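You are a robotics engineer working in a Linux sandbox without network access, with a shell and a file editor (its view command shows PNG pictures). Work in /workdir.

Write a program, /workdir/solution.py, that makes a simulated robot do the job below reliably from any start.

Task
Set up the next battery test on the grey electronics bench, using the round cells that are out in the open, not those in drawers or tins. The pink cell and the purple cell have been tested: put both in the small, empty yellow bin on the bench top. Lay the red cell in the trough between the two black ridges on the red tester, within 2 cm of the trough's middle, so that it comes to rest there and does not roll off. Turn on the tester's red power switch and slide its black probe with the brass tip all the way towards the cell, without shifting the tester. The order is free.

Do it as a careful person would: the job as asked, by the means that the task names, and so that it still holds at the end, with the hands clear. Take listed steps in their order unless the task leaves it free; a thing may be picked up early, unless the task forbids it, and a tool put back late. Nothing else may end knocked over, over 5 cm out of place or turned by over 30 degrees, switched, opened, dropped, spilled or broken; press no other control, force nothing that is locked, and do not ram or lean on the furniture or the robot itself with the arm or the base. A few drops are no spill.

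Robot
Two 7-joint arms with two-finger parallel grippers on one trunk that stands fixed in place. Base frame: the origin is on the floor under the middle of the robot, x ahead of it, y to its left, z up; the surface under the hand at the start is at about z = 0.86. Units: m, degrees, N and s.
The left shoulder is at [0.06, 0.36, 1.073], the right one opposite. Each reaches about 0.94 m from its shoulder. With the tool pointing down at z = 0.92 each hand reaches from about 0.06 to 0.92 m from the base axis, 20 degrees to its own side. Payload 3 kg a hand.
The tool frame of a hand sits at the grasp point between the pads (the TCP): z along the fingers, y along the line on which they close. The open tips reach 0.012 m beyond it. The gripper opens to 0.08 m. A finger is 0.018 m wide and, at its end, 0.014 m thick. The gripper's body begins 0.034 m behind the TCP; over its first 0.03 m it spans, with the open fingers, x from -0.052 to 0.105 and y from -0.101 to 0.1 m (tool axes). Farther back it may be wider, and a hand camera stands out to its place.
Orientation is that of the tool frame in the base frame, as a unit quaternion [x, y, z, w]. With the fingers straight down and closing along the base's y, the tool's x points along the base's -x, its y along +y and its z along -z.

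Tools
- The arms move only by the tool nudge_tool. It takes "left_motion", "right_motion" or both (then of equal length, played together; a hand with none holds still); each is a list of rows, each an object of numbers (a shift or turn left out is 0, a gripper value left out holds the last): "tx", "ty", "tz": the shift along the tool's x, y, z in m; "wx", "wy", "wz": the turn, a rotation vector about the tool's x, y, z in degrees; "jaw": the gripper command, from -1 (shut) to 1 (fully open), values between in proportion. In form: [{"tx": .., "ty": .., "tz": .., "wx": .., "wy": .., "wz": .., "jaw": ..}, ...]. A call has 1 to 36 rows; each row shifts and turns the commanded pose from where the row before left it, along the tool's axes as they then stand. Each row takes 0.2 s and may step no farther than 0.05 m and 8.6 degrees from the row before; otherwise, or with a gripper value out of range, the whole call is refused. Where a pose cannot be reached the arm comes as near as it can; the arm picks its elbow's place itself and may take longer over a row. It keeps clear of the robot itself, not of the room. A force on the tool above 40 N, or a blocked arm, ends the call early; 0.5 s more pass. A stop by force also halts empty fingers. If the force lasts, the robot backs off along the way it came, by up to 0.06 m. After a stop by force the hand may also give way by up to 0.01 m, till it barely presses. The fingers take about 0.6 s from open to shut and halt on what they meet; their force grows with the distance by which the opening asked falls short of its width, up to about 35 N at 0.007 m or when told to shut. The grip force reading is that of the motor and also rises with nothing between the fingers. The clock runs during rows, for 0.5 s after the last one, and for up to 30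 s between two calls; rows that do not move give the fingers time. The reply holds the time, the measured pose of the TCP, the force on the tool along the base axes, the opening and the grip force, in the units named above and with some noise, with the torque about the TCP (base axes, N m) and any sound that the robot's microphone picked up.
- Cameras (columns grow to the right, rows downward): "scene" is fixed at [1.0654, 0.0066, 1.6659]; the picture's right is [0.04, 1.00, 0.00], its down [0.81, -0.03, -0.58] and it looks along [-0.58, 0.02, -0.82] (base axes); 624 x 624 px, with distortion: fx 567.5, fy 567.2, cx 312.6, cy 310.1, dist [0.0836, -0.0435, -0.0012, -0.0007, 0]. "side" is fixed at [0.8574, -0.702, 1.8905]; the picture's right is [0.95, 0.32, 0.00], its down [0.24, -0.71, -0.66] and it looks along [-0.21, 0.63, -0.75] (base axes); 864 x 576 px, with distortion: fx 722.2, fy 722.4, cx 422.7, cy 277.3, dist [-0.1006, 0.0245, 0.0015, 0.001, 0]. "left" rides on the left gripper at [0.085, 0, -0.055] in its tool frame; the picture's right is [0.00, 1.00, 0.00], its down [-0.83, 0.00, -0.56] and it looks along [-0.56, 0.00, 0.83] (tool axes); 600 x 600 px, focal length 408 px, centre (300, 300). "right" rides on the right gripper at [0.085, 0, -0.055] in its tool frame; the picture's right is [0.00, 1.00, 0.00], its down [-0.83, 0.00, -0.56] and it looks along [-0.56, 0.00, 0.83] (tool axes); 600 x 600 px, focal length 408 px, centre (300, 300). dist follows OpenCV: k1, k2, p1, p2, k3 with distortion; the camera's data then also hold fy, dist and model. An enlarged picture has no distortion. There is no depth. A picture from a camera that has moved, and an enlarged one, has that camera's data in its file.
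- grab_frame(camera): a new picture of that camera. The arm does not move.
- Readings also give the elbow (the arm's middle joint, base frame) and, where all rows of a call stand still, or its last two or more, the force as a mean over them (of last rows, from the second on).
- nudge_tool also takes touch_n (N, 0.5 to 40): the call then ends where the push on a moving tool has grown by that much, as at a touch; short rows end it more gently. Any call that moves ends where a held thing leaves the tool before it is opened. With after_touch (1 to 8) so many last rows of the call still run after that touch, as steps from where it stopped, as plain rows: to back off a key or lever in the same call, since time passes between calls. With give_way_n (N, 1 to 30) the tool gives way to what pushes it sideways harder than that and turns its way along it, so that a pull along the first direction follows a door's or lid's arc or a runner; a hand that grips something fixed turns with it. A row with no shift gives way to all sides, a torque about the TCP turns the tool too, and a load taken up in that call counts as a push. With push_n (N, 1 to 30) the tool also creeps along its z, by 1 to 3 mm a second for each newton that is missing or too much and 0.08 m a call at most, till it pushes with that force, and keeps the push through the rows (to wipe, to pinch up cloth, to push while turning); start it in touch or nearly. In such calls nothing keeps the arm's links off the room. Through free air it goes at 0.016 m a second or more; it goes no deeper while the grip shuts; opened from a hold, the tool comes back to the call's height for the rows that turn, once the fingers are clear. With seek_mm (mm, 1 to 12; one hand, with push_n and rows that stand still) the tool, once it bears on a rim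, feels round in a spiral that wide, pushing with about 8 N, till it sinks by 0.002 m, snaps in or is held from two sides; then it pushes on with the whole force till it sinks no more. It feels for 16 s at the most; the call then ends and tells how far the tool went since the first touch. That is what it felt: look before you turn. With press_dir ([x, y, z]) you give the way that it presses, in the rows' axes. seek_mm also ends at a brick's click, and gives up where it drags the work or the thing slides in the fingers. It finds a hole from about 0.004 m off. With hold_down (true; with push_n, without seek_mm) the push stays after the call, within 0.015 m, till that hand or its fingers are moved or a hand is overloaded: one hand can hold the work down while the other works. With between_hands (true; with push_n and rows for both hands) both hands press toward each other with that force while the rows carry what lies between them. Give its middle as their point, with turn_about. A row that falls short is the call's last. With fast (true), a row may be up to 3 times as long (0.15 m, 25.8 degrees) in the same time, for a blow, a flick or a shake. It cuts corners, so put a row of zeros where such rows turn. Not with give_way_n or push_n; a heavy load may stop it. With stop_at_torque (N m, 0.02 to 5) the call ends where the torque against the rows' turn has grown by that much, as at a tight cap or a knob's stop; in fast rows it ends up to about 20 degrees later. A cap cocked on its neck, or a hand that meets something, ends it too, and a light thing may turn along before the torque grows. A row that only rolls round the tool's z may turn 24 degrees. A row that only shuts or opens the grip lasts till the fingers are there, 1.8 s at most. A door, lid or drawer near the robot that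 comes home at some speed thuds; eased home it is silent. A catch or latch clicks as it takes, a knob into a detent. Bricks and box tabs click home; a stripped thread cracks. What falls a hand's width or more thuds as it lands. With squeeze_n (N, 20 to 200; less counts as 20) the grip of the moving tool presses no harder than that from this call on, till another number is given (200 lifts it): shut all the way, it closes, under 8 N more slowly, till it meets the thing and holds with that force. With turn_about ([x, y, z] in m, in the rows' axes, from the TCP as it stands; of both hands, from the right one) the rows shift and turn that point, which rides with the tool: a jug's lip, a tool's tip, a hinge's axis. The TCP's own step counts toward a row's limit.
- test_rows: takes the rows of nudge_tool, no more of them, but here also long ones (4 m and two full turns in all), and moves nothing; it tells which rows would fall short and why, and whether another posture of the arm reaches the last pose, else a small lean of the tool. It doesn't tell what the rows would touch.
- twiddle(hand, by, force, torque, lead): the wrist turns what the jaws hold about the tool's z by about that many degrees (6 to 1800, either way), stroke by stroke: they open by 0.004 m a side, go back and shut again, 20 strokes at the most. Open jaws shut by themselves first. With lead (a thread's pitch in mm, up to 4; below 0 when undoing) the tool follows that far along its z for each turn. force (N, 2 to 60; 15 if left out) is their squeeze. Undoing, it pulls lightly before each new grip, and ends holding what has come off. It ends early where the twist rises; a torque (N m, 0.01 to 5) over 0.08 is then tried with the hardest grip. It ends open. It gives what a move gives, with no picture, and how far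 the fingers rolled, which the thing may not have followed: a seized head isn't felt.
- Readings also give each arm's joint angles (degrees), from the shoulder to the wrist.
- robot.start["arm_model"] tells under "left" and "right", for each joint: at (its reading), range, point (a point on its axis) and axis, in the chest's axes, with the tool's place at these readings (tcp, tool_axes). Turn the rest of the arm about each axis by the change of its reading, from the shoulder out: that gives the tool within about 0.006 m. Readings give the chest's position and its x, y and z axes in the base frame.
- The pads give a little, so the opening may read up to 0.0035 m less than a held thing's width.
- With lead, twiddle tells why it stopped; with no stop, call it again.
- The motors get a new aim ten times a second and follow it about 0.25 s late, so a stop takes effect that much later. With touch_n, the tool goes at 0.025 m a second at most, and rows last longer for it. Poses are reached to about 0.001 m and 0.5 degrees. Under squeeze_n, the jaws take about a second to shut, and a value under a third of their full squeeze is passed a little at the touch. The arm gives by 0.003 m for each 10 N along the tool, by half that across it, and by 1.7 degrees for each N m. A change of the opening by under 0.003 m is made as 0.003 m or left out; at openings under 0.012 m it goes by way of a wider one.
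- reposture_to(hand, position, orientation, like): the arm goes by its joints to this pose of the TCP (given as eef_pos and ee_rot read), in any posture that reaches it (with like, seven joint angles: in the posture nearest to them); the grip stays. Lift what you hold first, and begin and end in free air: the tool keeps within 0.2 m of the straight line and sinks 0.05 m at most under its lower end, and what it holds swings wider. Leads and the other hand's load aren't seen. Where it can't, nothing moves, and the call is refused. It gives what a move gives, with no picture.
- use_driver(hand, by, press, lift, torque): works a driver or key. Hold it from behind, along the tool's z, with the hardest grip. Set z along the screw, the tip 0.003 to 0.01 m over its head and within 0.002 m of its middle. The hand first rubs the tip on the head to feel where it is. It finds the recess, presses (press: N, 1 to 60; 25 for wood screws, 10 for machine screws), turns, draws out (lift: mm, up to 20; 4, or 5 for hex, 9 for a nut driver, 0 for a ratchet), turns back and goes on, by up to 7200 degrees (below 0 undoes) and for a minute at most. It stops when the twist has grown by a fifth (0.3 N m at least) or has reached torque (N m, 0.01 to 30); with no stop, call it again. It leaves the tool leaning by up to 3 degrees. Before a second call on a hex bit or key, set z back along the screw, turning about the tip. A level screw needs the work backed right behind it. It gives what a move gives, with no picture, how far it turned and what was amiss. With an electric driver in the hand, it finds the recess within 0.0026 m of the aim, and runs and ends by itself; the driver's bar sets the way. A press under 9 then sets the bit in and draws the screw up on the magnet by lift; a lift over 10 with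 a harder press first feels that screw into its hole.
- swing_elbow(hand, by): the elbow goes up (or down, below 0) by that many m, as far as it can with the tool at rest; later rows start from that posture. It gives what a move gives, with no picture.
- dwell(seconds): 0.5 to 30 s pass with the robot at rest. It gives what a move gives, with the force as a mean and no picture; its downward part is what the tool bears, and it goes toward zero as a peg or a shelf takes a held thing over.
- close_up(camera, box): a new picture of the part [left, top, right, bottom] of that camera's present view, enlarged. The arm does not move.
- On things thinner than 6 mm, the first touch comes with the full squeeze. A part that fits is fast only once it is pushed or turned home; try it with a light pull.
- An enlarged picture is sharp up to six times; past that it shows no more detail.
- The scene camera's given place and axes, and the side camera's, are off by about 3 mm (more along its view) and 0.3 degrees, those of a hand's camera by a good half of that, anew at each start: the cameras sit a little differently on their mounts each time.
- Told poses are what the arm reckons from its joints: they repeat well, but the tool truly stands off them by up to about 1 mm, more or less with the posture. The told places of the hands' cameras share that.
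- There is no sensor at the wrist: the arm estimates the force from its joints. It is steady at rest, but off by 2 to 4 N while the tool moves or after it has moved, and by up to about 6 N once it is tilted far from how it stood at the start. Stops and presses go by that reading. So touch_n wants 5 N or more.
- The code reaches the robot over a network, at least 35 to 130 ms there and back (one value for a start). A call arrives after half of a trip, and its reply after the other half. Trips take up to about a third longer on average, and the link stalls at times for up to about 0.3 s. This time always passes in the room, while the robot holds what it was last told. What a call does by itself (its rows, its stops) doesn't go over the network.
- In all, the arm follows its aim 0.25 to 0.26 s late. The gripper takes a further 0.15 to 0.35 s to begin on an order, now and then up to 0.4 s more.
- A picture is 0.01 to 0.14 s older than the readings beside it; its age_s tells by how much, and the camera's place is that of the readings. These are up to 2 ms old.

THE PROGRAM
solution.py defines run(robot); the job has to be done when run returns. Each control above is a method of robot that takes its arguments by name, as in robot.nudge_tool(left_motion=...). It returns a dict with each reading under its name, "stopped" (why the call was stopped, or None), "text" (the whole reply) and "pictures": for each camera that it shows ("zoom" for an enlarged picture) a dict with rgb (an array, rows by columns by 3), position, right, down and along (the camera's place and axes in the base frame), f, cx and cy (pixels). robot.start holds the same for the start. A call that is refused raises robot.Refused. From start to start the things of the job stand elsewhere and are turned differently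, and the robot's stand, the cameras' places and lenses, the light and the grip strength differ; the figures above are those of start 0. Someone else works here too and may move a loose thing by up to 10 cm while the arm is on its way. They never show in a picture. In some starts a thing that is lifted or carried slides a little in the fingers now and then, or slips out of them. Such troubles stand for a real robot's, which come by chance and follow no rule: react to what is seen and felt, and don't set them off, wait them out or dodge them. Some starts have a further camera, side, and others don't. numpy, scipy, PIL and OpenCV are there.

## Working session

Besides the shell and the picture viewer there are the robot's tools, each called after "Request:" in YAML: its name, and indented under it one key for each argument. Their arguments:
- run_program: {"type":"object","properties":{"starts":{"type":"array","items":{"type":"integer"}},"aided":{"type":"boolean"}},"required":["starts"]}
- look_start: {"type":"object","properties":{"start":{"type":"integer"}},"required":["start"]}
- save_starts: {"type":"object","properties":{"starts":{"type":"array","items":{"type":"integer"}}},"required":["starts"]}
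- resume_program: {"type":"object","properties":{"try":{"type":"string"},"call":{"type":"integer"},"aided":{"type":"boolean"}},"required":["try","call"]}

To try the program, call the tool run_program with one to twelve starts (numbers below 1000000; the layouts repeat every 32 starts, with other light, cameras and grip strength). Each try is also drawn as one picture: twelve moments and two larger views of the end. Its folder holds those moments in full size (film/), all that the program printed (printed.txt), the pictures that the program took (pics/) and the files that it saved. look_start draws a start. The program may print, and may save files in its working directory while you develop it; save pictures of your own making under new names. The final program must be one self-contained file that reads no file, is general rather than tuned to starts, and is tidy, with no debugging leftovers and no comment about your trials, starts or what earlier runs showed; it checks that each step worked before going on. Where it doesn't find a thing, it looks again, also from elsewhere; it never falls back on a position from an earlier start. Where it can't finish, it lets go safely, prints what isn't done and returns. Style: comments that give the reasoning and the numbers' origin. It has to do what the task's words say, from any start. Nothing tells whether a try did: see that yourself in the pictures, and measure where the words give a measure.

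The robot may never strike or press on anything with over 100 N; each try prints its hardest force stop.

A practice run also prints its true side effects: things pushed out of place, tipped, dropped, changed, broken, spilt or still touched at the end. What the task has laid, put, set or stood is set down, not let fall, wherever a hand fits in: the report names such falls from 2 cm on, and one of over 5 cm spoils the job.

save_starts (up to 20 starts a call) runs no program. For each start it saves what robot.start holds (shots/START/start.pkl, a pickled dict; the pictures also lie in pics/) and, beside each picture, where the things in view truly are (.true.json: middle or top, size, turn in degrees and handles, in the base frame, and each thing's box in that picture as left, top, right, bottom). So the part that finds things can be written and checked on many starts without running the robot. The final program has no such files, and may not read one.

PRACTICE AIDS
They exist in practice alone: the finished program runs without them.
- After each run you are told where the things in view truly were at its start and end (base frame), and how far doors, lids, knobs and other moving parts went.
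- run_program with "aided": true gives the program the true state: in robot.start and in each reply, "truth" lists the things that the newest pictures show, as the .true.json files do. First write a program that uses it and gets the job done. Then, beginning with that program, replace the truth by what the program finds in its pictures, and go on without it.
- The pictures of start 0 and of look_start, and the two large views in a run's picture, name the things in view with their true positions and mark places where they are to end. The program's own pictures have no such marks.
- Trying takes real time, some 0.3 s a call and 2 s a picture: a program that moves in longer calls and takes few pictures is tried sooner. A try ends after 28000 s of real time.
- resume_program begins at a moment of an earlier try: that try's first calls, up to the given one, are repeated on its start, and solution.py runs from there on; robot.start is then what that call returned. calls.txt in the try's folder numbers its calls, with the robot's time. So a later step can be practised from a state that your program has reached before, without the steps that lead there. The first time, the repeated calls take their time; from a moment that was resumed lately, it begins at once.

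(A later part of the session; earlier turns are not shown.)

```bash
cd /workdir && cat src/4_hand.py src/5_bench.py
```

```text
# ----------------------------------------------------------- the hand and the arm
SIDES = {"left": 1, "right": -1}
SHOULDER = np.array([0.06, 0.36, 1.073])    # the left one
CAMERA = np.array([0.085, 0.0, -0.055])     # in the tool frame
CAMERA_SLANT = math.asin(0.56)              # between its view and the fingers
FULL_OPENING = 0.08
FINGER = 0.0145                             # its thickness at the tip
TIP_Z = 0.012


def prism(profile, half_y):
    """The eight corners of a solid with this four-cornered (x, z) profile."""
    return np.array([(x, y, z) for x, z in profile for y in (-half_y, half_y)])


# Convex parts in the tool frame, from the task's figures and the hand's pictures.
HAND = [
    prism([(-0.020, -0.034), (0.020, -0.034), (-0.031, -0.110), (0.031, -0.110)], 0.102),   # body
    prism([(-0.052, -0.045), (-0.020, -0.045), (-0.052, -0.082), (-0.020, -0.082)], 0.017),  # box on it
    prism([(0.075, -0.062), (0.098, -0.049), (0.090, -0.084), (0.112, -0.070)], 0.016),     # camera
    prism([(0.020, -0.082), (0.075, -0.062), (0.020, -0.100), (0.090, -0.084)], 0.016),     # its bracket
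]
# The outline of an open finger's dark pad as the hand's camera sees it.
PAD = 0.001 * np.array([(9, 48.8, 9), (9, 38.8, 9), (6, 38.6, 9), (3, 40, 9), (0, 39, 9.8),
                        (-4, 38.9, 8.7), (-9, 40.4, 5.8), (-9, 42.1, 3.4), (-9, 40.2, 1),
                        (-9, 40.3, -5.2), (-9, 48.6, -5.3), (9, 48.1, -5.8), (9, 49.1, -5.8)])


def fingers(narrowest, widest):
    """The room that the fingers take between two openings: chamfered tips and tapered shanks."""
    levels = [(0.006, FINGER, TIP_Z), (0.009, FINGER + 0.001, 0.009),
              (0.0105, 0.026, -0.023), (0.0105, 0.026, -0.034)]     # half width, thickness, z
    return [np.array([(x, side * y, z) for half, thickness, z in pair for x in (-half, half)
                      for y in (narrowest / 2, widest / 2 + thickness)])
            for side in (-1, 1) for pair in zip(levels, levels[1:])]


def surface(solid, spacing=0.004):
    """Points all over an eight-cornered solid, closer together than the bin's wall with its margins."""
    cube = solid.reshape(2, 2, 2, 3)
    counts = [int(np.linalg.norm(np.diff(cube, axis=i), axis=-1).max() / spacing) + 2 for i in range(3)]
    weights = [np.linspace((1, 0), (0, 1), count) for count in counts]
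    outer = np.ones(counts, bool)
    outer[1:-1, 1:-1, 1:-1] = False
    return np.einsum("ia,jb,kc,abcd->ijkd", *weights, cube)[outer]


@functools.lru_cache(maxsize=None)
def hand_points(narrowest, widest):
    points = np.vstack([surface(part) for part in HAND + fingers(narrowest, widest)])
    return points[points[:, 2] > -0.085]        # the rest stays above all that is on the bench


def attitude(axis, heading, tilt=0.0, pitch=0.0):
    """The tool's axes, fingers down, that lay an axis of the tool frame along a heading.

    tilt rolls the hand about that axis and pitch dips the axis."""
    across = unit(np.cross(UP, axis))
    return (Rotation.from_euler("ZYX", [heading, pitch, math.pi + tilt]).as_matrix()
            @ np.array([axis, across, np.cross(axis, across)]))


def leaning(lean):
    """The axis that is level when the hand leans; the camera rises with a positive lean."""
    return np.array([math.cos(lean), 0.0, math.sin(lean)])


def posture(side, position, axes):
    """The distance from shoulder to wrist and the last joint's angle, about, at a pose.

    By the arm model the last joint stands 0.207 m behind the TCP and 0.088 m
    off the wrist's centre, which lies on the side of the shoulder."""
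    x, y, z = axes.T
    to_shoulder = SHOULDER * (1, SIDES[side], 1) - (position - 0.207 * z)
    offset = unit(to_shoulder - z * (to_shoulder @ z))
    roll = SIDES[side] * math.degrees(math.atan2(offset @ y, offset @ x))
    return np.linalg.norm(to_shoulder - 0.088 * offset), (roll + 225) % 360 - 225


def strain(side, position, axes):
    """A cost for nearing the arm's limits; infinite beyond them.

    The arm is straight at 0.719 m, and the last joint turns 164 degrees to
    either side of -45; 25 are kept for the error of the estimate."""
    reach, roll = posture(side, position, axes)
    if reach > 0.712 or abs(roll + 45) > 139:
        return math.inf
    return (max(reach - 0.665, 0) / 0.03) ** 2 + (max(abs(roll + 45) - 95, 0) / 35) ** 2


# ------------------------------------------------------ what is known of the bench
BIN_SOLIDS = [BIN[:5] + (BIN_FLOOR,)] + [
    box for side in (-1, 1) for box in (
        (side * (BIN[2] - BIN_WALL / 2), 0, BIN_WALL / 2) + BIN[3:],
        (0, side * (BIN[3] - BIN_WALL / 2), BIN[2], BIN_WALL / 2) + BIN[4:])]
BIN_MOUTH = corners((0, 0, BIN[2] - BIN_WALL, BIN[3] - BIN_WALL, BIN[5], BIN[5]))
CELL = (0, 0, CELL_HALF + 0.001, CELL_R, -CELL_R, CELL_R)       # with its button, about its middle
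# A right fit has 0.75 to 0.9, or 0.7 from close by and aslant; wrong ones have up to 0.6.
GOOD_FIT, FAIR_FIT = 0.69, 0.62
MAP_ORIGIN, MAP_SHAPE, MAP_STEP = np.array([0.35, -0.55]), (750, 1100), 0.001


def disc(radius):
    return cv2.getStructuringElement(cv2.MORPH_ELLIPSE, (2 * round(radius / MAP_STEP) + 1,) * 2)


def on_map(chart, points):
    """A map's values under points of the base frame."""
    cells = np.round((points[..., :2] - MAP_ORIGIN) / MAP_STEP).astype(int)
    return chart[tuple(np.clip(cells, 0, np.array(MAP_SHAPE) - 1).T)]


class Bench:
    """The things' poses as last seen, and the clutter between them."""

    def __init__(self, z=BENCH_Z, things=()):
        self.z, self.things = z, dict(things)
        self.clutter = np.zeros(MAP_SHAPE, np.float32)      # heights over the bench

    def support(self, point):
        """What lies under a point: the bin, the tester or the bare bench."""
        for name, box in (("bin", BIN), ("tester", BODY)):
            if name in self.things and over(box, to_thing(self.things[name], point), -0.005):
                return name
        return "bench"

    def settle(self, view, point):
        """Where the line of sight through a point meets a cell that lies on something."""
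        for name, height in (("bin", BIN_FLOOR), ("tester", DECK), ("bench", 0)):
            there = view.at_height(point, self.z + height + CELL_R)
            if self.support(there) == name:
                break
        return there

    def guesses(self, view, name):
        if name in CELLS:
            blobs = view.blobs(name, self.z + CELL_R, CELL_HALF, CELL_R, 3)
            if "bin" in self.things:
                inside = view.through(to_base(self.things["bin"], BIN_MOUTH))
                blobs += inside.blobs(name + " on bin", self.z + CELL_R, CELL_HALF, CELL_R, 2)
            return [np.append(self.settle(view, blob[:3]), blob[3]) for blob in blobs]
        box = BIN if name == "bin" else BODY
        # A blob's yaw is that of its long side, which is the thing's y. Seen from
        # the side the bin may look square, and the tester may face either way.
        turns = (0, 1) if name == "bin" else (-1, 1)
        return [np.array([blob[0], blob[1], self.z, blob[3] + turn * math.pi / 2])
                for blob in view.blobs(name, self.z + box[5] / 2, box[3] + 0.005, box[2] + 0.005, 2)
                for turn in turns]

    def refine(self, view, name, pose):
        """Fit a thing, leaving out what the bin's walls may hide of it."""
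        support = self.support(pose[:3]) if name in CELLS else "bench"
        if support == "bin":
            view = view.through(to_base(self.things["bin"], BIN_MOUTH))
        elif name != "bin" and "bin" in self.things:
            view = view.behind(to_base(self.things["bin"], BIN_POINTS))
        colour = f"{name} on {support}"
        return fit_thing(view, name, colour if colour in COLOURS else name, pose)

    def update(self, view, names, share=0.9):
        """Look for these things, the larger ones first; returns those that were found.

        A pose is exact only if nearly all of the outline is in view."""
        seen = set()
        for name in (name for name in THINGS if name in names):
            poses = self.guesses(view, name) + ([self.things[name]] if name in self.things else [])
            fits = (self.refine(view, name, pose) for pose in poses)
            found = best_fit(found for found in fits if found.quality > GOOD_FIT and found.seen > share)
            if found:
                self.things[name] = found.values
                seen.add(name)
        return seen

    def confirms(self, view, name):
        """Whether a part of a thing, seen aslant, is still where it was; such a view errs by some 3 mm."""
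        found = self.refine(view, name, self.things[name])
        return (found.quality > FAIR_FIT and found.seen > 0.35
                and math.dist(found.values[:2], self.things[name][:2]) < 0.007)

    def check_height(self, view):
        """Take the bench's height from the tester's apparent size, if that clearly says otherwise."""
        found = best_fit(fit_thing(view, "tester", "tester", guess, free_height=True)
                         for guess in self.guesses(view, "tester"))
        # The size tells the distance to about 2 mm.
        if found and found.quality * found.seen > 0.78 and abs(found.values[2] - self.z) > 0.005:
            self.z, self.things = found.values[2], {}

    def chart_clutter(self, views):
        """Note what else is coloured or black in views from above: leads, tools, the floor."""
        chart = np.zeros(MAP_SHAPE, np.float32)
        for view in views:
            for name, pose in self.things.items():
                for box in self.solids(name):
                    view = view.behind(to_base(pose, corners(box)), border=4)
            chart = np.where(chart, chart, view.top_view("clutter", self.z + 0.002, MAP_ORIGIN, MAP_SHAPE, MAP_STEP))
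        anything = (chart > 0).astype(np.uint8)
        bulky = cv2.morphologyEx(anything, cv2.MORPH_OPEN, disc(0.004))
        # The leads are 4 mm thick; the loose tools and parts stay under 25 mm.
        self.clutter = np.maximum(0.004 * anything, 0.025 * bulky)

    @staticmethod
    def solids(name):
        if name == "tester":
            return [BODY, LEVER_SWEEP, END_PLATE, PROBE, BRASS_TIP] + RIDGES
        return BIN_SOLIDS if name == "bin" else [CELL]

    def heights(self, without=()):
        """The height map of all on the bench, except the things and parts that are to be touched."""
        heights = np.zeros(MAP_SHAPE, np.float32)
        tops = [to_base(pose, corners(box)[[1, 3, 7, 5]]) for name, pose in self.things.items()
                for box in self.solids(name) if name not in without and box not in without]
        for top in sorted(tops, key=lambda top: top[0, 2]):
            cells = np.round((top[:, :2] - MAP_ORIGIN) / MAP_STEP).astype(np.int32)
            cv2.fillConvexPoly(heights, cells[:, ::-1].copy(), float(top[0, 2] - self.z))
        return self.z + np.maximum(heights, self.clutter).astype(np.float32)

    def in_place(self, name):
        """Whether a cell lies where the task wants it."""
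        if name not in self.things or self.support(self.things[name][:3]) != GOALS[name]:
            return False
        if GOALS[name] == "bin":
            return True
        cell, tester = self.things[name], self.things["tester"]
        across, along = to_thing(tester, cell[:3])[:2] - TROUGH
        # Lying flat, the cell has 4 mm or 8 degrees of play between the ridges, 13 mm
        # to the probe's tip and 8 to the end plate: all within the task's 2 cm.
        return abs(across) < 0.007 and -0.015 < along < 0.010 and abs(math.cos(cell[3] - tester[3])) < 0.2
```

```bash
cd /workdir && cat src/6_plan.py src/7_rig.py
```

```text
# --------------------------------------------------------------------- planning
# A grip is the held cell's middle and axis in the tool frame, and its width
# between the pads. A plan is a pose of one hand with the opening that it needs.
Grip = namedtuple("Grip", "centre axis width")
Plan = namedtuple("Plan", "side position axes opening grip")

# Sight and arm together err by up to about 2 mm. More room than that is
# preferred: each margin comes with a cost, where 1 is a fair price for a plan.
MARGINS, MARGIN_COSTS = (0.008, 0.005, 0.003), np.array([0.0, 0.6, 2.0])
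HEADROOM = 0.0015
HOVER = 0.075       # of the hand's lowest point: over the bin's rim and the probe
MIDDLE = np.array([0.65, 0.0])      # of the bench top within the arms' easy reach
GRIP_DEPTH = 0.005  # of a cell's axis along the tool's z: the tips stay 2 mm over the bench
LETTING_GO = 0.009  # the pads open by this much: 4 mm to either side of the cell


def alike(plan, position, axes):
    """Whether a plan's pose is only a small correction away from another."""
    return math.dist(plan.position, position) < 0.025 and angle_between(plan.axes, axes) < 0.3


def cell_points(grip):
    """Points all over a held cell, in the tool frame."""
    across = unit(np.cross(UP, grip.axis))
    angles = np.radians(np.arange(0, 360, 30))[:, None, None]
    ring = CELL_R * (np.cos(angles) * across + np.sin(angles) * np.cross(grip.axis, across))
    return (grip.centre + ring + np.linspace(-CELL_HALF, CELL_HALF, 12)[:, None] * grip.axis).reshape(-1, 3)


def measure_grip(view, position, axes, grip):
    """How a cell lies between the pads now, which may have let it slide or turn.

    So close, highlights and print break up its colour: any edge will do for its outline."""
    def grip_at(x, z, turn):
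        return Grip(np.array([x, 0, z]), Rotation.from_euler("y", turn).apply(grip.axis), grip.width)

    def outline_of(values):
        centre, axis, _ = grip_at(*values)
        return cell_outline(view, position + axes @ centre, axes @ axis, bare=False)

    def merit(found):
        """Of two fits that are about as good, the one with less slip is the likelier."""
        slip = grip_at(*found.values).centre - grip.centre
        return found.quality - 4 * np.linalg.norm(slip) - 0.2 * abs(found.values[2])

    # All that the pads can hold, in steps of a few pixels.
    grid = itertools.product(np.arange(-0.028, 0.029, 0.002), np.arange(0, 0.013, 0.002), np.radians(range(-30, 31, 5)))
    starts = heapq.nlargest(8, grid, key=lambda values: view.contrast(outline_of(values), "any", 4)[0])
    starts.append((grip.centre[0], grip.centre[2], 0))
    found = max((fit(view, "any", outline_of, start, (0.002, 0.002, 0.06), (2, 1)) for start in starts), key=merit)
    return grip_at(*found.values) if merit(found) > 0.47 else grip     # a right fit has 0.55 to 0.8


class Relief:
    """The bench's height map, widened by each of the margins."""

    def __init__(self, bench, without=()):
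        heights = bench.heights(without)
        self.layers = np.dstack([cv2.dilate(heights, disc(margin)) for margin in MARGINS])
        self.z = bench.z

    def lifts(self, plan, holding):
        """For each margin, how far the hand must rise from its plan to pass over everything."""
        points = hand_points(plan.grip.width if plan.grip else plan.opening, plan.opening)
        heights = points @ plan.axes[2] + plan.position[2]
        # Grey and white parts of up to 2 cm aren't charted: all but the fingers stay above them.
        least = self.z + 0.022 - heights[points[:, 2] < -0.034 + 1e-6].min()
        if holding:
            points = np.vstack([points, cell_points(plan.grip)])
        points = points @ plan.axes.T + plan.position
        return np.maximum((on_map(self.layers, points) - points[:, 2:]).max(0) + HEADROOM, max(least, 0))

    def ranked(self, options, fair_lift, most_lift, holding=False):
        """Yield (cost, plan) for the options that fit, cheapest first, each lifted as it needs.

        An option is (cost, plan). Checking only adds to a cost, so an option is
        checked only when nothing cheaper is left."""
        queue = [(cost + strain(*plan[:3]), number, False, plan)
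                 for number, (cost, plan) in enumerate(options)]
        heapq.heapify(queue)
        while queue and queue[0][0] < math.inf:
            cost, number, checked, plan = heapq.heappop(queue)
            if checked:
                yield cost, plan
                continue
            lifts = self.lifts(plan, holding)
            costs = np.where(lifts <= most_lift, MARGIN_COSTS + (lifts / fair_lift) ** 2, math.inf)
            plan = plan._replace(position=plan.position + lifts[costs.argmin()] * UP)
            if strain(*self.hover(plan)[:3]) < math.inf:
                heapq.heappush(queue, (cost + costs.min(), number, True, plan))

    def hover(self, plan):
        """The same plan, raised till the hand and a held cell are above all things."""
        rise = self.z + HOVER - plan.position[2] + hang(plan.axes)
        return plan._replace(position=plan.position + max(rise, 0.025) * UP)


def hang(axes):
    """How far the open hand, or a cell in it, reaches below the TCP."""
    points = np.vstack(HAND + fingers(0, FULL_OPENING / 2) + [[(x, 0, 0.018) for x in (-0.035, 0.035)]])
    return -(points @ axes[2]).min()


def pick_options(cell):
    """Ways to take a cell: by its sides, or by its ends where a wall is in the way of the hand."""
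    for side, heading in itertools.product(SIDES, (cell[3], cell[3] + math.pi)):
        grips = []
        for lean, offset in itertools.product((0, -8, -15, 10, 20, 30), (0, -0.008, 0.008, -0.016, 0.016)):
            axis = leaning(math.radians(lean))
            grip = Grip(GRIP_DEPTH * UP + offset * axis, axis, 2 * CELL_R)
            cost = (lean / 25) ** 2 + (offset / 0.014) ** 2
            grips += [(cost + (tilt / 8) ** 2 + narrow, grip, tilt, opening)
                      for tilt in (0, -7, 7) for narrow, opening in ((0, 0.036), (0.7, 0.027))]
        by_ends = Grip(GRIP_DEPTH * UP, np.array([0.0, 1.0, 0.0]), 2 * CELL_HALF)
        grips += [(6 + (tilt / 20) ** 2, by_ends, tilt, 0.078) for tilt in range(-30, 31, 10)]
        for cost, grip, tilt, opening in grips:
            axes = attitude(grip.axis, heading, math.radians(tilt))
            yield cost, Plan(side, cell[:3] - axes @ grip.centre, axes, opening, grip)


def place_options(side, grip, spots, tilts):
    """Ways to lay the held cell on one of the spots, each (cost, middle, heading).

    Pitching the cell lets a leaning hand stand more upright."""
    for turn, tilt, pitch in itertools.product((0, math.pi), tilts, (0, -7, 7, -14, 14)):
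        unturned = attitude(grip.axis, turn, math.radians(tilt), math.radians(pitch))
        for cost, middle, heading in spots:
            axes = turn_z(heading) @ unturned
            yield (cost + (tilt / 25) ** 2 + (pitch / 10) ** 2,
                   Plan(side, middle - axes @ grip.centre, axes, grip.width + LETTING_GO, grip))


def plan_place(bench, relief, goal, side, grip, detour=lambda plan: 0):
    """(cost, plan) for laying a cell in the "bin", in the trough of the "tester" or on the "bench".

    The hand is longer than the bin, and must tilt to reach the trough, so the
    cell is let go a little above its bed: that height is the plan's main cost."""
    if goal == "tester":
        pose, tilts = bench.things["tester"], range(-36, 37, 4)
        # The trough's middle leaves the cell 8 mm to the end plate and 13 to the probe's tip.
        spots = [(abs(y) / 0.005, (TROUGH[0], TROUGH[1] + y, DECK + CELL_R), math.pi / 2)
                 for y in (0, -0.003, -0.006)]
    elif goal == "bin":
        pose, tilts = bench.things["bin"], (0, -7, 7, -14, 14)
        # Best across the bin near one end, which leaves the other end to the next cell.
        spots = [(1 - abs(y) / 0.028, (x, y, BIN_FLOOR + CELL_R), heading) for heading, xs, ys in (
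            (0, (0,), (0, -0.014, 0.014, -0.028, 0.028)),
            (math.pi / 2, (0, -0.008, 0.008), (0, -0.02, 0.02))) for x in xs for y in ys]
    else:
        pose, tilts = np.append(MIDDLE, (bench.z, 0)), (0,)
        # Best in the open, with room for the hand's half width all round to take it anew.
        room = MAP_STEP * cv2.distanceTransform((bench.heights() < bench.z + 0.01).astype(np.uint8), cv2.DIST_L2, 3)
        spots = [(math.hypot(x, y) / 0.2 + max(0.11 - on_map(room, MIDDLE + (x, y)), 0) / 0.02, (x, y, CELL_R), heading)
                 for x in np.arange(-0.08, 0.09, 0.04) for y in np.arange(-0.28, 0.29, 0.04)
                 for heading in (0, math.pi / 2) if bench.support(to_base(pose, (x, y, 0))) == "bench"]
    spots = [(cost, to_base(pose, middle), pose[3] + heading) for cost, middle, heading in spots]
    options = ((cost + detour(plan), plan) for cost, plan in place_options(side, grip, spots, tilts))
    return next(relief.ranked(options, 0.010, 0.019, holding=True), (math.inf, None))


def plan_pick(bench, relief, name, detour):
    """The cheapest way to take a cell, counting the way to lay it down from that grip.

    If no grip serves for both, it is the cheapest one: the cell can then be
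    laid in the open and taken anew."""
    cell = bench.things[name]
    options = ((cost + detour(plan), plan) for cost, plan in pick_options(cell))
    best, least, tried = None, math.inf, set()
    for cost, plan in relief.ranked(options, 0.003, 0.0045):
        # Laying a cell down costs about 1 at best.
        if cost + 1 > least or (len(tried) > 8 and least < math.inf):
            break
        kind = (plan.side, *plan.grip.centre, *plan.grip.axis)
        if kind not in tried:
            tried.add(kind)
            plan = plan._replace(grip=plan.grip._replace(centre=(cell[:3] - plan.position) @ plan.axes))
            total = cost + plan_place(bench, relief, GOALS[name], plan.side, plan.grip)[0]
            if best is None or total < least:
                best, least = plan, total
    return best


def plan_touch(bench, side, leans, touches, without=()):
    """The plan that brings an edge of the fingertips to a spot of the tester, and its hover.

    Each of the touches is (cost, spot, opening, edge in the tool frame or None for the lowest).
    The hands lean away from each other with their cameras outward, and tilt
    toward the robot as far as the reach asks."""
    tester, options = bench.things["tester"], []
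    for lean, tilt, (cost, spot, opening, edge) in itertools.product(leans, range(0, 37, 4), touches):
        axes = attitude(leaning(math.radians(-lean)), tester[3] + SIDES[side] * math.pi / 2,
                        -SIDES[side] * math.radians(tilt))
        if edge is None:
            edge = min(np.vstack(fingers(opening, opening)), key=lambda corner: corner @ axes[2])
        options.append((cost + ((lean - leans[0]) / 10) ** 2 + (tilt / 25) ** 2,
                        Plan(side, to_base(tester, spot) - axes @ edge, axes, opening, None)))
    relief = Relief(bench, without)
    plan = next(relief.ranked(options, 0.003, 0.002), (math.inf, None))[1]
    if plan is None:
        raise Trouble(f"the {side} hand doesn't fit in at the tester")
    return plan, relief.hover(plan)


def plan_hold(bench):
    """The left hand's way to press on the bare deck between the display and the trough.

    Held at its far end, the tester turns under 11 N at the switch, which a stiff
    one takes; held nearer its middle, it stands half as much again. There the
    hand needs to be open, with its upper finger beyond the cell."""
    touches = [(cost + opening / 0.05, (-0.008, y, DECK), opening, None)
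               for cost, y in ((0, 0.025), (2, 0.04), (6, 0.069)) for opening in (0, 0.03, 0.04, 0.05, 0.06)]
    return plan_touch(bench, "left", (28, 22, 32), touches)


def plan_view(spot, height, holding, detour):
    """A pose from which a hand's camera looks straight down on a spot, or None."""
    # The fingers hide the picture's lower third, and a held cell nearly half:
    # the spot goes this many focal lengths above its middle.
    plans, ahead = [], 0.33 if holding else 0.1
    for side, heading in itertools.product(SIDES, np.radians(range(0, 360, 15))):
        axes = attitude(leaning(CAMERA_SLANT), heading)
        camera = spot + height * (UP - ahead * turn_z(heading)[:, 0])
        plans.append(Plan(side, camera - axes @ CAMERA, axes, FULL_OPENING, None))
    costs = [strain(*plan[:3]) + detour(plan) for plan in plans]
    return plans[np.argmin(costs)] if min(costs) < math.inf else None


# ------------------------------------------------------------- moving and looking
class Rig:
    """The robot, moved to poses of the base frame."""

    def __init__(self, robot):
        self.robot, self.readings = robot, robot.start
        # Rows count from the pose last commanded, not from the one reached.
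        self.aims = {side: self.pose(side) for side in SIDES}
        self.mounts = {side: CAMERA for side in SIDES}      # each hand camera's place, tool frame

    def pose(self, side):
        return (np.array(self.readings[side + "_eef_pos"], float),
                Rotation.from_quat(self.readings[side + "_ee_rot"]).as_matrix())

    def opening(self, side):
        return self.readings[side + "_opening"]

    def nudge(self, side, rows, **options):
        """Play rows; returns whether they ran to their end."""
        self.readings = self.robot.nudge_tool(**{side + "_motion": rows}, **options)
        if self.readings["stopped"]:
            self.aims[side] = self.pose(side)
        return not self.readings["stopped"]

    def set_jaw(self, side, opening):
        return self.nudge(side, [{"jaw": 2 * opening / FULL_OPENING - 1}])

    def line(self, side, position, axes, step=0.035):
        """Poses on the straight way to a pose, turning the way that the last joint allows."""
        start, start_axes = self.aims[side]
        normal = np.cross(start_axes[:, 2], axes[:, 2])
        swing = normal / np.sinc(math.acos(min(start_axes[:, 2] @ axes[:, 2], 1)) / math.pi)
        rest = (Rotation.from_rotvec(swing).as_matrix() @ start_axes).T @ axes
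        twist = math.atan2(rest[1, 0], rest[0, 0])
        by_joint = SIDES[side] * math.radians(self.readings[side + "_joint angles"][6]
                                              - posture(side, position, axes)[1])
        twist += 2 * math.pi * round((by_joint - twist) / (2 * math.pi))
        count = 1 + int(max(np.linalg.norm(position - start) / step,
                            math.hypot(np.linalg.norm(swing), twist) / math.radians(8)))
        return [(start + share * (position - start),
                 Rotation.from_rotvec(share * swing).as_matrix() @ start_axes @ turn_z(share * twist))
                for share in np.arange(1, count + 1) / count]

    def follow(self, side, path, opening=None, **options):
        """Move through poses and come to rest; returns whether nothing stopped the hand."""
        path = path + path[-1:]
        for first in range(0, len(path), 36):
            poses, rows = [self.aims[side]] + path[first:first + 36], []
            for (start, start_axes), (end, end_axes) in zip(poses, poses[1:]):
                turn = np.degrees(Rotation.from_matrix(start_axes.T @ end_axes).as_rotvec())
                steps = np.append((end - start) @ start_axes, turn).tolist()
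                rows.append(dict(zip(("tx", "ty", "tz", "wx", "wy", "wz"), steps)))
            if opening is not None:
                rows[0]["jaw"] = 2 * opening / FULL_OPENING - 1
            self.aims[side] = poses[-1]
            if not self.nudge(side, rows, **options):
                return False
        return True

    def shift(self, side, by, step=0.035, **options):
        position, axes = self.aims[side]
        return self.follow(side, self.line(side, position + by, axes, step), **options)

    def on_aim(self, side):
        """Whether the free hand is where it was sent; if not, its aim is taken from where it is."""
        (position, axes), (aim, aim_axes) = self.pose(side), self.aims[side]
        # Twice what the arm is said to miss a pose by.
        if np.linalg.norm(position - aim) < 0.002 and angle_between(axes, aim_axes) < math.radians(1):
            return True
        self.aims[side] = position, axes
        return False

    def rise(self, side, floor):
        """Go straight up till all of the hand is above the level floor."""
        position, axes = self.aims[side]
        lacking = floor + hang(axes) - position[2]
        return lacking < 0.003 or self.shift(side, lacking * UP, 0.02)

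    def travel(self, plan, floor, opening=None):
        """Go to a pose in free air, with all of the hand above the level floor on the way."""
        side = plan.side
        for _ in range(2):
            if not self.rise(side, floor):
                break
            path = [(position + max(floor + hang(axes) - position[2], 0) * UP, axes)
                    for position, axes in self.line(side, plan.position, plan.axes)]
            if not self.follow(side, path, opening):
                break
            if self.on_aim(side):
                return
        else:
            # At a joint's limit the arm may stay a little short, which is no matter in free air.
            if math.dist(self.pose(side)[0], plan.position) < 0.02:
                return
        raise Trouble(f"the {side} hand didn't get where it was sent: {self.readings['stopped'] or 'out of reach'}")

    def calibrate(self, side, picture):
        """Find how a hand's camera sits on its mount from where it sees the open pads."""
        position, axes = self.pose(side)
        view = View(picture, position + axes @ CAMERA)
        pads = [(PAD + (0, (self.opening(side) - FULL_OPENING) / 2, 0)) * (1, y, 1) for y in (-1, 1)]
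        found = fit(view, "dark",
                    lambda error: [(view.project(position + (pad - error) @ axes.T), 1, 80) for pad in pads],
                    np.zeros(3), [0.0012] * 3, (10, 5, 2.5, 1.2))
        # The pads' edges give 0.4 against the grey bench; a mount is off by some 2 mm.
        if found.quality > 0.25 and np.linalg.norm(found.values) < 0.008:
            self.mounts[side] = CAMERA + found.values

    def view(self, camera, picture=None):
        """All that a camera sees, in a new picture unless one is given."""
        picture = picture or self.robot.grab_frame(camera=camera)["pictures"][camera]
        if camera not in SIDES:
            return View(picture)
        # The camera is rigid with the fingers; its told place wanders by a millimetre against them.
        position, axes = self.pose(camera)
        return View(picture, position + axes @ self.mounts[camera])

    def past_fingers(self, camera, view):
        """What a camera sees of the bench."""
        if camera in SIDES:
            position, axes = self.pose(camera)
            for part in fingers(self.opening(camera), self.opening(camera)):
                view = view.behind(position + part @ axes.T)
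        return view

    def look(self, camera, picture=None):
        return self.past_fingers(camera, self.view(camera, picture))
```

```bash
cd /workdir && cat src/8_job.py; cat dev/debug_tail.py; cat dev/sub.py dev/load.py; ls dev runs
```

```text
# ---------------------------------------------------------------------- the job
PARKING = np.array([0.45, 0.42, 1.12])      # of the left hand: beside the other's work, out of its pictures
SURVEY_HEIGHT = 0.40                        # of the camera: it shows 0.6 m of bench at 1 mm a pixel
CLOSE_HEIGHT = 0.24                         # the tester then fills half the picture
TOUCH_N = 8                                 # twice the force reading's error in motion
HOLD_N = 30                                 # the most that push_n gives; the switch takes up to 12 N
MOST_TRIES = 5

# A control is pushed with an edge (tool frame) of the shut fingertips. That comes
# down on a spot 4 mm short of the part, and its stroke leads to the part's end stop.
# The arm gives 1 mm for each 2 to 3 N, so a further press of 10 to 15 N takes the
# part home. The lever then leans away and is pressed down as much as ahead, which
# also holds the tester. Beyond "home" a control counts as done: the lever ends at
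# 25 degrees, and the probe meets the cell after 19 mm.
Control = namedtuple("Control", "part edge spot stroke press home")
CONTROLS = {
    "switch": Control(LEVER_SWEEP, (0, -FINGER, TIP_Z), (PIVOT[0] - 0.019, PIVOT[1], DECK + 0.015),
                      (0.024, 0, 0.003), (0.004, 0, -0.009), math.radians(21)),
    "probe": Control(PROBE, (-0.009, 0, 0.009), (PROBE[0], PROBE[1] - PROBE[3] - 0.0055, DECK + 0.024),
                     (0, 0.023, 0), (0, 0.003, 0), 0.0175),
}


class Job:
    def __init__(self, robot):
        self.rig, self.bench = Rig(robot), Bench()
        self.side = "left"                  # the hand at work
        self.held, self.grip = None, None   # the cell in that hand
        self.parked = set()
        self.blocked = []                   # plans that the hand couldn't carry out
        self.doubted = []                   # places where a close look missed a thing
        self.unset = list(CONTROLS)         # the controls that haven't been seen home
        self.tries = Counter()

    # ---- getting about
    def detour(self, plan):
        """A cost for changing hands or turning one far, which keeps a plan once it is
        begun, and for doing again what was blocked before."""
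        cost = 4 * sum(alike(plan, other.position, other.axes) for other in self.blocked if other.side == plan.side)
        if plan.side != self.side:
            return math.inf if self.held else cost + 1
        position, axes = self.rig.aims[plan.side]
        angle = angle_between(axes, plan.axes)
        return cost + 0.15 * angle + min(3 * angle, 0.3) + min(30 * math.dist(position[:2], plan.position[:2]), 0.2)

    def park(self, side):
        if side not in self.parked:
            plan = Plan(side, PARKING * (1, SIDES[side], 1), attitude(leaning(0), math.pi), None, None)
            self.rig.travel(plan, self.bench.z + HOVER)
            self.parked.add(side)

    def travel(self, plan, alone=True):
        if alone:
            self.park("left" if plan.side == "right" else "right")
        self.side = plan.side
        self.parked.discard(plan.side)
        self.rig.travel(plan, self.bench.z + HOVER, None if self.held else plan.opening)

    def approach(self, target, plan_of, without=()):
        """Hover over a plan's pose, and plan anew from what is seen there till the plan stands."""
        looked = False
        for _ in range(5):
            relief = Relief(self.bench, without)
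            plan = plan_of(relief)
            if plan is None:
                raise Trouble("the hand doesn't fit in")
            hover = relief.hover(plan)
            stands = looked and plan.side == self.side and alike(hover, *self.rig.aims[plan.side])
            self.travel(hover)
            if stands:
                return plan
            view = self.look()
            seen = self.bench.update(view, set(THINGS) - {self.held})
            if target in THINGS and target not in seen:
                self.confirm(view, target)
            looked = True
        raise Trouble(f"the {title(target)} doesn't stay where it is")

    def lower(self, plan):
        """Come down from the hover, slowly enough to stop at a touch."""
        self.rig.follow(plan.side, self.rig.line(plan.side, plan.position, plan.axes, 0.005), touch_n=TOUCH_N)
        if self.rig.readings["stopped"] or math.dist(self.rig.pose(plan.side)[0], plan.position) > 0.004:
            self.blocked.append(plan)
            raise Trouble(f"the hand didn't get down: {self.rig.readings['stopped'] or 'out of reach'}")

    # ---- looking
    def get_bearings(self):
        """Calibrate the hands' cameras, take the first pictures' word for where to look,
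        and check the bench's height."""
        pictures = self.rig.robot.start["pictures"]
        for side in SIDES:
            self.rig.calibrate(side, pictures[side])
        self.bench.things = self.glance(THINGS, pictures)
        view = self.look_down(self.bench.things.get("tester", MIDDLE), CLOSE_HEIGHT)
        if view is not None:
            self.bench.check_height(view)

    def glance(self, names, pictures):
        """Rough poses of things in the pictures of any cameras."""
        rough, seen = Bench(self.bench.z, self.bench.things), set()
        for camera, picture in pictures.items():
            if set(names) - seen:
                seen |= rough.update(self.rig.look(camera, picture), set(names) - seen, share=0.6)
        return {name: pose for name, pose in rough.things.items() if name in seen}

    def look(self):
        """What the working hand's camera sees of the bench; a held cell's grip is measured anew."""
        view, (position, axes) = self.rig.view(self.side), self.rig.pose(self.side)
        if self.held:
            self.check_hold()
            self.grip = measure_grip(view, position, axes, self.grip)
            view = view.behind(position + cell_points(self.grip) @ axes.T)
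        return self.rig.past_fingers(self.side, view)

    def look_down(self, spot, height):
        plan = plan_view(np.array([spot[0], spot[1], self.bench.z]), height, self.held, self.detour)
        if plan is None:
            return None
        self.travel(plan)
        return self.look()

    def lookouts(self, missing):
        """Spots to look down on, one after the other, while the set of missing things dwindles."""
        things = self.bench.things
        places = [pose[:2] for pose in things.values()] or [MIDDLE]
        middle = (np.min(places, 0) + np.max(places, 0)) / 2
        yield middle
        yield from (things[name] for name in THINGS if name in missing and name in things)
        if "bin" in things:
            yield things["bin"]     # from aside, its walls hide a part of its floor
        fixed = {camera: None for camera in self.rig.robot.start["pictures"] if camera not in SIDES}
        yield from self.glance(missing, fixed).values()
        for offset in ((0, 0.25), (0, -0.25), (0.18, 0.1), (0.18, -0.1), (-0.15, 0)):
            yield middle + offset

    def survey(self):
        """Find all things afresh from above, each of them wholly in view, and forget those that aren't."""
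        missing, views = set(THINGS) - {self.held}, []
        for spot in self.lookouts(missing):
            view = self.look_down(spot, SURVEY_HEIGHT)
            if view is not None:
                views.append(view)
                missing -= self.bench.update(view, missing)
            if not missing:
                break
        for name in missing:
            self.bench.things.pop(name, None)
        self.bench.chart_clutter(views)

    def confirm(self, view, name):
        """Check that a thing is still in its place. Where a survey has found it
        again after such a doubt, it is the view that is poor."""
        place = self.bench.things[name][:2]
        if not (self.bench.confirms(view, name) or any(math.dist(place, other) < 0.004 for other in self.doubted)):
            self.doubted.append(place)
            raise Trouble(f"the {title(name)} isn't where it was")

    def require(self, *names):
        for name in names:
            if name not in self.bench.things:
                raise Trouble(f"the {title(name)} wasn't found")

    # ---- moving a cell
    def holding(self):
        # The pads give by about 1 mm, and by 3.5 at the most.
        return abs(self.rig.opening(self.side) - self.grip.width + 0.001) < 0.005

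    def check_hold(self):
        if not self.holding():
            raise Trouble("the cell has slipped out of the hand")

    def pick(self, name):
        self.require(name)
        plan = self.approach(name, lambda relief: plan_pick(self.bench, relief, name, self.detour), without=[name])
        self.lower(plan)
        self.rig.set_jaw(plan.side, 0)
        self.grip = plan.grip
        if not self.holding():
            self.rig.set_jaw(plan.side, plan.opening)
            self.blocked.append(plan)
            raise Trouble("the fingers didn't shut on the cell")
        self.held = name
        del self.bench.things[name]

    def place(self, goal):
        plan = self.approach(goal, lambda relief: plan_place(self.bench, relief, goal, self.side, self.grip,
                                                             self.detour)[1])
        self.lower(plan)
        self.check_hold()
        self.let_go()

    def let_go(self):
        self.rig.set_jaw(self.side, self.grip.width + LETTING_GO)
        self.held = None
        # Along the fingers first, as a tilted one may still be under the cell's flank.
        self.rig.shift(self.side, -0.012 * self.rig.aims[self.side][1][:, 2])

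    def move_cell(self, name):
        self.require(GOALS[name])
        if not self.held:
            self.pick(name)
        # From a grip that doesn't suit its goal, the cell is laid in the open to be taken anew.
        suits = plan_place(self.bench, Relief(self.bench), GOALS[name], self.side, self.grip)[1]
        self.place(GOALS[name] if suits else "bench")

    # ---- the tester's controls
    def inspect_tester(self):
        """See from close above where the tester stands and which controls aren't home."""
        view = self.look_down(self.bench.things["tester"], CLOSE_HEIGHT)
        if view is None or "tester" not in self.bench.update(view, THINGS):
            raise Trouble("the tester isn't where it was")
        settings = read_controls(view, self.bench.things["tester"])
        self.unset = [name for name, control in CONTROLS.items() if settings[name] < control.home]

    def plan_push(self, name):
        control = CONTROLS[name]
        return plan_touch(self.bench, "right", (20, 14, 26), [(0, control.spot, 0, control.edge)], [control.part])

    def push(self, name):
        plan, hover = self.plan_push(name)
        self.travel(hover, alone=False)
        self.lower(plan)
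        turn = turn_z(self.bench.things["tester"][3])
        # A control that fell short before is stiff: further tries press half as hard again.
        stroke, press = turn @ CONTROLS[name].stroke, turn @ CONTROLS[name].press * (1.5 if self.tries[name] else 1)
        self.tries[name] += 1
        if self.rig.shift("right", stroke, 0.002):
            self.rig.shift("right", press, 0.002)
        self.rig.shift("right", -press - 0.004 * unit(stroke))

    def work_controls(self):
        self.require("tester")
        self.inspect_tester()
        if not self.bench.in_place("red"):
            raise Trouble("the probe would bar the trough to the red cell")
        if not self.unset:
            return
        # The right hand watches from over the switch while the left one takes hold.
        self.travel(self.plan_push("switch")[1])
        plan, hover = plan_hold(self.bench)
        self.travel(hover, alone=False)
        self.confirm(self.rig.look("right"), "tester")
        self.lower(plan._replace(position=plan.position + 0.002 * UP))
        try:
            # Pressing straight down, the outstretched arm also shoves ahead with a third of that
            # force, the same way as the switch is pushed. Aimed a little back, it pulls by some 4 N.
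            press = unit((-0.25, -0.1, -1)) @ plan.axes
            self.rig.nudge("left", [{"tx": 0.0}] * 8, push_n=HOLD_N, hold_down=True, press_dir=press.tolist())
            if self.rig.readings["left_ft_force"][2] < HOLD_N / 2:
                raise Trouble("the left hand doesn't bear on the tester")
            self.confirm(self.rig.look("right"), "tester")
            for name in self.unset:
                self.push(name)
        finally:
            self.rig.rise("right", self.bench.z + HOVER)
            # To press, the left hand was sent some 25 mm into the tester.
            self.rig.shift("left", 0.06 * UP, 0.015)
            self.rig.on_aim("left")
        self.inspect_tester()

    # ---- all of it
    def undone(self):
        return [name for name in CELLS if not self.bench.in_place(name)] + ["controls"] * bool(self.unset)

    def next_step(self):
        """A held cell comes first and the controls last; a step that failed waits for the others."""
        steps = [self.held] if self.held else self.undone()
        steps = [step for step in steps if self.tries[step] < MOST_TRIES and not (step == "controls" and "red" in steps)]
        return min(steps, key=lambda step: self.tries[step], default=None)

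    def attempt(self, action, *args):
        """Do something; returns whether that went without trouble."""
        try:
            action(*args)
            return True
        except (Trouble, self.rig.robot.Refused) as trouble:
            print(f"{' '.join((action.__name__.replace('_', ' '),) + args)}: {trouble}")
            for side in SIDES:
                self.rig.on_aim(side)
            if self.held and not self.holding():
                self.held = None
            return False

    def work(self):
        """Each step is checked by the survey after it, which also shows what has been moved meanwhile."""
        self.attempt(self.get_bearings)
        while any(self.attempt(self.survey) for _ in range(3)):
            step = self.next_step()
            if step is None:
                return
            self.tries[step] += 1
            if step == "controls":
                self.attempt(self.work_controls)
            else:
                self.attempt(self.move_cell, step)

    def set_down(self):
        """The last resort for a held cell: straight down till it touches."""
        self.rig.shift(self.side, (self.bench.z - self.rig.pose(self.side)[0][2]) * UP, 0.005, touch_n=TOUCH_N)
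        self.let_go()

    def finish(self):
        if self.held and not self.attempt(self.place, "bench") and self.held:
            self.attempt(self.set_down)
        for side in SIDES:
            self.attempt(self.park, side)
        undone = [title(name) for name in CELLS if not self.bench.in_place(name)] + self.unset
        print("Not done: " + ", ".join(undone) if undone else "The test is set up.")


def run(robot):
    job = Job(robot)
    job.work()
    job.finish()


# ======================================================================= debug
import pickle as _pickle, time as _time
np.set_printoptions(precision=4, suppress=True, linewidth=200)
_LOG = []
_STATE = {"truth": [], "n": 0, "t0": _time.time()}


class _Spy:
    def __init__(self, robot):
        self._r, self.start, self.Refused = robot, robot.start, robot.Refused
        self.last = robot.start
        _STATE["truth"] = robot.start.get("truth", [])

    def nudge_tool(self, **k):
        _STATE["n"] += 1
        r = self.last = self._r.nudge_tool(**k)
        side = "left" if "left_motion" in k else "right"
        aim = _STATE["rig"].aims[side]
        e = (np.array(r[side + "_eef_pos"]) - aim[0]) * 1000
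        a = math.degrees(angle_between(aim[1], Rotation.from_quat(r[side + "_ee_rot"]).as_matrix()))
        o = {x: y for x, y in k.items() if "motion" not in x and x != "press_dir"}
        print(f"  #{_STATE['n']} t{r['time_s']:.0f} {side[0]} {len(k[side + '_motion'])}r {o or ''} at {aim[0]} e {e.round(1)} {a:.1f}d F{r[side + '_ft_force']} op {r[side + '_opening']} j7 {r[side + '_joint angles'][6]}", r["stopped"] or "")
        return r

    def grab_frame(self, **k):
        _STATE["n"] += 1
        r = self._r.grab_frame(**k)
        if "truth" in r:
            _STATE["truth"] = r["truth"]
        import inspect
        why = "/".join(f.function for f in inspect.stack()[2:6] if not f.function.startswith("_") and f.function != "<module>")
        print(f"  #{_STATE['n']} picture {k['camera']} {why} real {_time.time() - _STATE['t0']:.0f}s")
        job = _STATE["job"]
        pic = dict(r["pictures"][k["camera"]])
        pic["rgb"] = cv2.imencode(".png", np.asarray(pic["rgb"], np.uint8))[1]
        _LOG.append(dict(n=_STATE["n"], why=why, camera=k["camera"], picture=pic, truth=r.get("truth"),
                         readings={x: y for x, y in self.last.items() if x.startswith(("left", "right"))},
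                         mounts=dict(job.rig.mounts), things=dict(job.bench.things),
                         held=job.held and (job.held, tuple(job.grip))))
        return r


def _true(name, pose):
    key = {"bin": "bin", "tester": "cell tester"}.get(name, "lithium cell")
    ts = [t for t in _STATE["truth"] if t["name"] in (key, "parts bin" if name == "bin" else key)]
    if not ts:
        return ""
    t = min(ts, key=lambda t: np.linalg.norm(np.array(t.get("centre", t.get("top")))[:2] - pose[:2]))
    c = np.array(t.get("centre", t.get("top")))
    yaw = (math.degrees(pose[3]) - t.get("yaw", 0) + (90 if name == "tester" else 0) + 90) % 180 - 90
    return f"err {((pose[:3] - c) * 1000)[:3 if name in CELLS else 2].round(1)} {yaw:.1f}d"


_update = Bench.update
def _update_spy(self, view, names, *a, **k):
    seen = _update(self, view, names, *a, **k)
    for name in THINGS:
        if name in seen:
            f = self.refine(view, name, self.things[name])
            print(f"     {name} {self.things[name][:3]} {math.degrees(self.things[name][3]):.0f} q{f.quality:.2f} s{f.seen:.2f} {_true(name, self.things[name])}")
    return seen
Bench.update = _update_spy


def _show(plan):
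    z = plan.axes[:, 2]
    g = plan.grip and f"grip {plan.grip.centre * 1000} lean {math.degrees(math.asin(plan.grip.axis[2])):.0f} w {plan.grip.width}"
    return f"{plan.side} {plan.position} z {z.round(2)} x {plan.axes[:, 0].round(2)} op {plan.opening:.3f} {g} posture {np.round(posture(*plan[:3]), 3)}"


_lower = Job.lower
def _lower_spy(self, plan):
    print("  LOWER", _show(plan))
    return _lower(self, plan)
Job.lower = _lower_spy

_measure = measure_grip
def measure_grip(view, p, R, grip):
    g = _measure(view, p, R, grip)
    c = p + R @ g.centre
    ts = [t for t in _STATE["truth"] if t["name"] == "lithium cell"]
    true = ts and ((min((np.array(t["centre"]) for t in ts), key=lambda q: np.linalg.norm(q - c)) - p) @ R * 1000).round(1)
    lean = lambda g: math.degrees(math.asin(g.axis[2]))
    print(f"     in hand {(g.centre * 1000).round(1)} lean {lean(g):.1f} true {true} was {(grip.centre * 1000).round(1)} {lean(grip):.1f}", "KEPT" * (g is grip))
    return g

_confirms = Bench.confirms
def _confirms_spy(self, view, name):
    f = self.refine(view, name, self.things[name])
    print(f"     confirm {name} q{f.quality:.2f} s{f.seen:.2f} d {((f.values - self.things[name])[:2] * 1000).round(1)} {_true(name, self.things[name])}")
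    return _confirms(self, view, name)
Bench.confirms = _confirms_spy

_read = read_controls
def read_controls(view, tester):
    r = _read(view, tester)
    print(f"     CONTROLS {math.degrees(r['switch']):.0f} deg {r['probe'] * 1000:.2f} mm")
    return r

_init = Job.__init__
def _init_spy(self, robot):
    _init(self, robot)
    _STATE["job"], _STATE["rig"] = self, self.rig
Job.__init__ = _init_spy

_trouble = Trouble.__init__
def _trouble_spy(self, *a):
    print("  RAISE", *a)
    _trouble(self, *a)
Trouble.__init__ = _trouble_spy

_run = run
def run(robot):
    try:
        _run(_Spy(robot))
    finally:
        _pickle.dump(_LOG, open("log.pkl", "wb"))
        print(" " * 2600, "calls", _STATE["n"], "real", round(_time.time() - _STATE["t0"]))
def sub(f,a,b):
    f='/workdir/'+f
    s=open(f).read(); assert s.count(a)==1,(f,a,s.count(a)); open(f,'w').write(s.replace(a,b))
import sys,time,glob; sys.path.insert(0,'/workdir/dev')
exec(''.join(open(f).read() for f in sorted(glob.glob('/workdir/src/*.py'))))
np.set_printoptions(precision=4,suppress=True,linewidth=200)
import pickle
def logs(run):
    L=pickle.load(open(f'/workdir/runs/{run}/log.pkl','rb'))
    for e in L: e['picture']['rgb']=cv2.imdecode(e['picture']['rgb'],1)
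    return L
def rig_of(e):
    r=Rig.__new__(Rig); r.readings=e['readings']; r.mounts=e['mounts']; return r
def view_of(e): return rig_of(e).look(e['camera'],e['picture'])
dev:
a.png
b.png
base.py
cam.py
debug_tail.py
jumps.py
load.py
m.py
m0.png
m12.png
m18.png
m2.py
m6.png
mont.py
steps.py
steps_tail.py
sub.py
t_binq.py
t_cal.py
t_cal2.py
t_held.py
t_hold.py
t_inhand2.py
t_inhand_pics.py
t_log.py
t_lowbin.py
t_ov.py
t_over.py
t_pad.py
t_perc.py
t_plan.py
t_q.py
t_q2.py
t_tiles.py
tab.py
truth.py

runs:
002_start0
003_start0
004_start0
004_start2
005_start0
005_start18
006_start0
007_start0
007_start1
007_start12
007_start17
008_start12
008_start18
008_start3
008_start5
009_start10
009_start11
009_start2
009_start4
009_start6
009_start7
009_start8
009_start9
010_start1000
010_start13
010_start14
010_start15
010_start16
010_start19
010_start41
010_start9
011_start1
011_start13
011_start18
011_start9
```

```bash
cd /workdir && cat dev/t_binq.py dev/t_lowbin.py dev/jumps.py; python3 dev/jumps.py 009 010 011 | tail -40
```

```text
exec(open('/workdir/dev/load.py').read())
rng=np.random.default_rng(1)
COLOURS["lenient"]=[(22,60,0.42,0.1)]
oc=View.contrast
def contrast(self, outlines, colour, blur):
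    if colour!="both": return oc(self,outlines,colour,blur)
    points, normals = [], []
    for polygon, sign, count in outlines:
        edges = np.roll(polygon, -1, 0) - polygon
        lengths = np.maximum(np.hypot(*edges.T), 1e-6)
        ends = np.cumsum(lengths)
        along = (np.arange(count) + 0.5) * ends[-1] / count
        i = np.searchsorted(ends, along)
        tangents = edges[i] / lengths[i, None]
        area = np.sum(polygon[:, 0] * edges[:, 1] - polygon[:, 1] * edges[:, 0])
        points.append(polygon[i] + tangents * (along - ends[i] + lengths[i])[:, None])
        normals.append(tangents[:, ::-1] * (-1, 1) * np.sign(area) * sign)
    points, reach = np.vstack(points), np.vstack(normals) * 1.5 * blur
    pairs = np.array([points + reach, points - reach])
    seen = sample(self.clear, pairs).min(0)
    steps = np.maximum(*[np.subtract(*sample(self.mask(c, blur), pairs)) for c in ("bin","lenient")])
    return np.mean(seen * steps), np.mean(seen)
View.contrast=contrast
cases=[]
for run in sys.argv[1:]:
    for e in logs(run):
        if e['held'] and 'place' in e['why'] and 'look_down' not in e['why'] and GOALS[e['held'][0]]=='bin':
            h=e['camera']; r=rig_of(e); p,R=r.pose(h); v=view_of(e)
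            g=measure_grip(r.view(h,e['picture']),p,R,Grip(*e['held'][1])); v=v.behind(p+cell_points(g)@R.T)
            pose=e['things']['bin']; t=[t for t in e['truth'] if t['name']=='bin']; 
            t=min(t,key=lambda t:math.dist(t.get('centre',t.get('top'))[:2],pose[:2])); c=np.array(t.get('centre',t.get('top'))[:2])
            qs=[pose+np.array([math.cos(a),math.sin(a),0,0])*d for a in pose[3]+np.arange(4)*math.pi/2 for d in (0.012,0.025,0.05)]
            s=f"{run}:{e['n']:3d}"
            for col in ("bin","lenient","both"):
                f=fit_thing(v,"bin",col,pose)
                w=[ff.quality for q in qs for ff in [fit_thing(v,"bin",col,q)] if math.dist(ff.values[:2],q[:2])<0.007 and ff.seen>0.35 and math.dist(ff.values[:2],c)>0.006]
                s+=f" | {col} q{f.quality:.2f} e{math.dist(f.values[:2],c)*1000:.1f} wrong {max(w,default=0):.2f}"
            print(s,flush=True)
exec(open('/workdir/dev/load.py').read())
import os
cases=[]
for run in sorted(sum((glob.glob(f'/workdir/runs/{a}*') for a in sys.argv[1:]),[])):
    run=run.split('/')[-1]
    for e in logs(run):
        if e['held'] and 'place' in e['why'] and 'look_down' not in e['why'] and e['truth']:
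            h=e['camera']; r=rig_of(e); p,R=r.pose(h)
            e['grip']=tuple(measure_grip(r.view(h,e['picture']),p,R,Grip(*e['held'][1]))); e['run']=run; e['goal']=GOALS[e['held'][0]]
            cases.append(e)
pickle.dump(cases,open('/tmp/hover.pkl','wb'))
tiles=[]
for e in cases:
    if e['goal']!='bin': continue
    h=e['camera']; r=rig_of(e); p,R=r.pose(h); v=view_of(e).behind(p+cell_points(Grip(*e['grip']))@R.T)
    f=fit_thing(v,'bin','bin',e['things']['bin'])
    if f.quality<0.7:
        O=[(v.hull(to_base(f.values,BIN_POINTS)),1,160)]
        qa=[a/s for c,b in (('any',3),('any',4.5),('bin',3),('bin',4.5)) for a,s in [v.contrast(O,c,b)]]
        im=e['picture']['rgb'].copy(); m=v.mask('bin or floor')>0; im[m]=im[m]*0.8+np.array([0,0,50])
        cv2.polylines(im,[(O[0][0]*16).astype(np.int32)],True,(0,255,0),1,cv2.LINE_AA,4)
        cv2.putText(im,f"{e['run']}:{e['n']} q{f.quality:.2f} {np.round(qa,2)}",(2,14),0,0.5,(255,255,0),1); tiles.append(im)
tiles=tiles[:6]
while len(tiles)%3: tiles.append(np.zeros_like(tiles[0]))
cv2.imwrite('/tmp/a.png',np.vstack([np.hstack(tiles[i:i+3]) for i in range(0,len(tiles),3)])[:,:,::-1]); print(len(cases))
import sys,re,math,glob
for run in sorted(sum((glob.glob(f'/workdir/runs/{a}*') for a in sys.argv[1:]),[])):
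    last={}; out=[]; 
    for l in open(run+'/printed.txt'):
        m=re.match(r'\s+(bin|tester|pink|purple|red) \[\s*(\S+)\s+(\S+)\s+(\S+)\s*\] (\S+)',l)
        if m:
            n=m[1]; p=(float(m[2]),float(m[3]),float(m[4].rstrip(']')))
            if n in last and math.dist(last[n][:2],p[:2])>0.011 and (abs(p[2]-last[n][2])<0.001) and not (n=='red' and p[2]>0.89):
                out.append(f"{n} {last[n][:2]}->{p}")
            last[n]=p
        elif 'RAISE' in l: out.append(l.strip())
    print(run.split('/')[-1],out)
009_start10 ['purple (0.5624, 0.1419)->(0.5585, 0.1304, 0.869)']
009_start11 []
009_start2 []
009_start4 []
009_start6 []
009_start7 []
009_start8 []
009_start9 []
010_start1000 []
010_start13 []
010_start14 []
010_start15 []
010_start16 ['purple (0.5494, 0.1515)->(0.5621, 0.1501, 0.869)']
010_start19 []
010_start41 ["RAISE the bin isn't where it was"]
010_start9 []
011_start1 ['red (0.6201, -0.0014)->(0.6188, -0.0172, 0.869)']
011_start13 []
011_start18 []
011_start9 []
```

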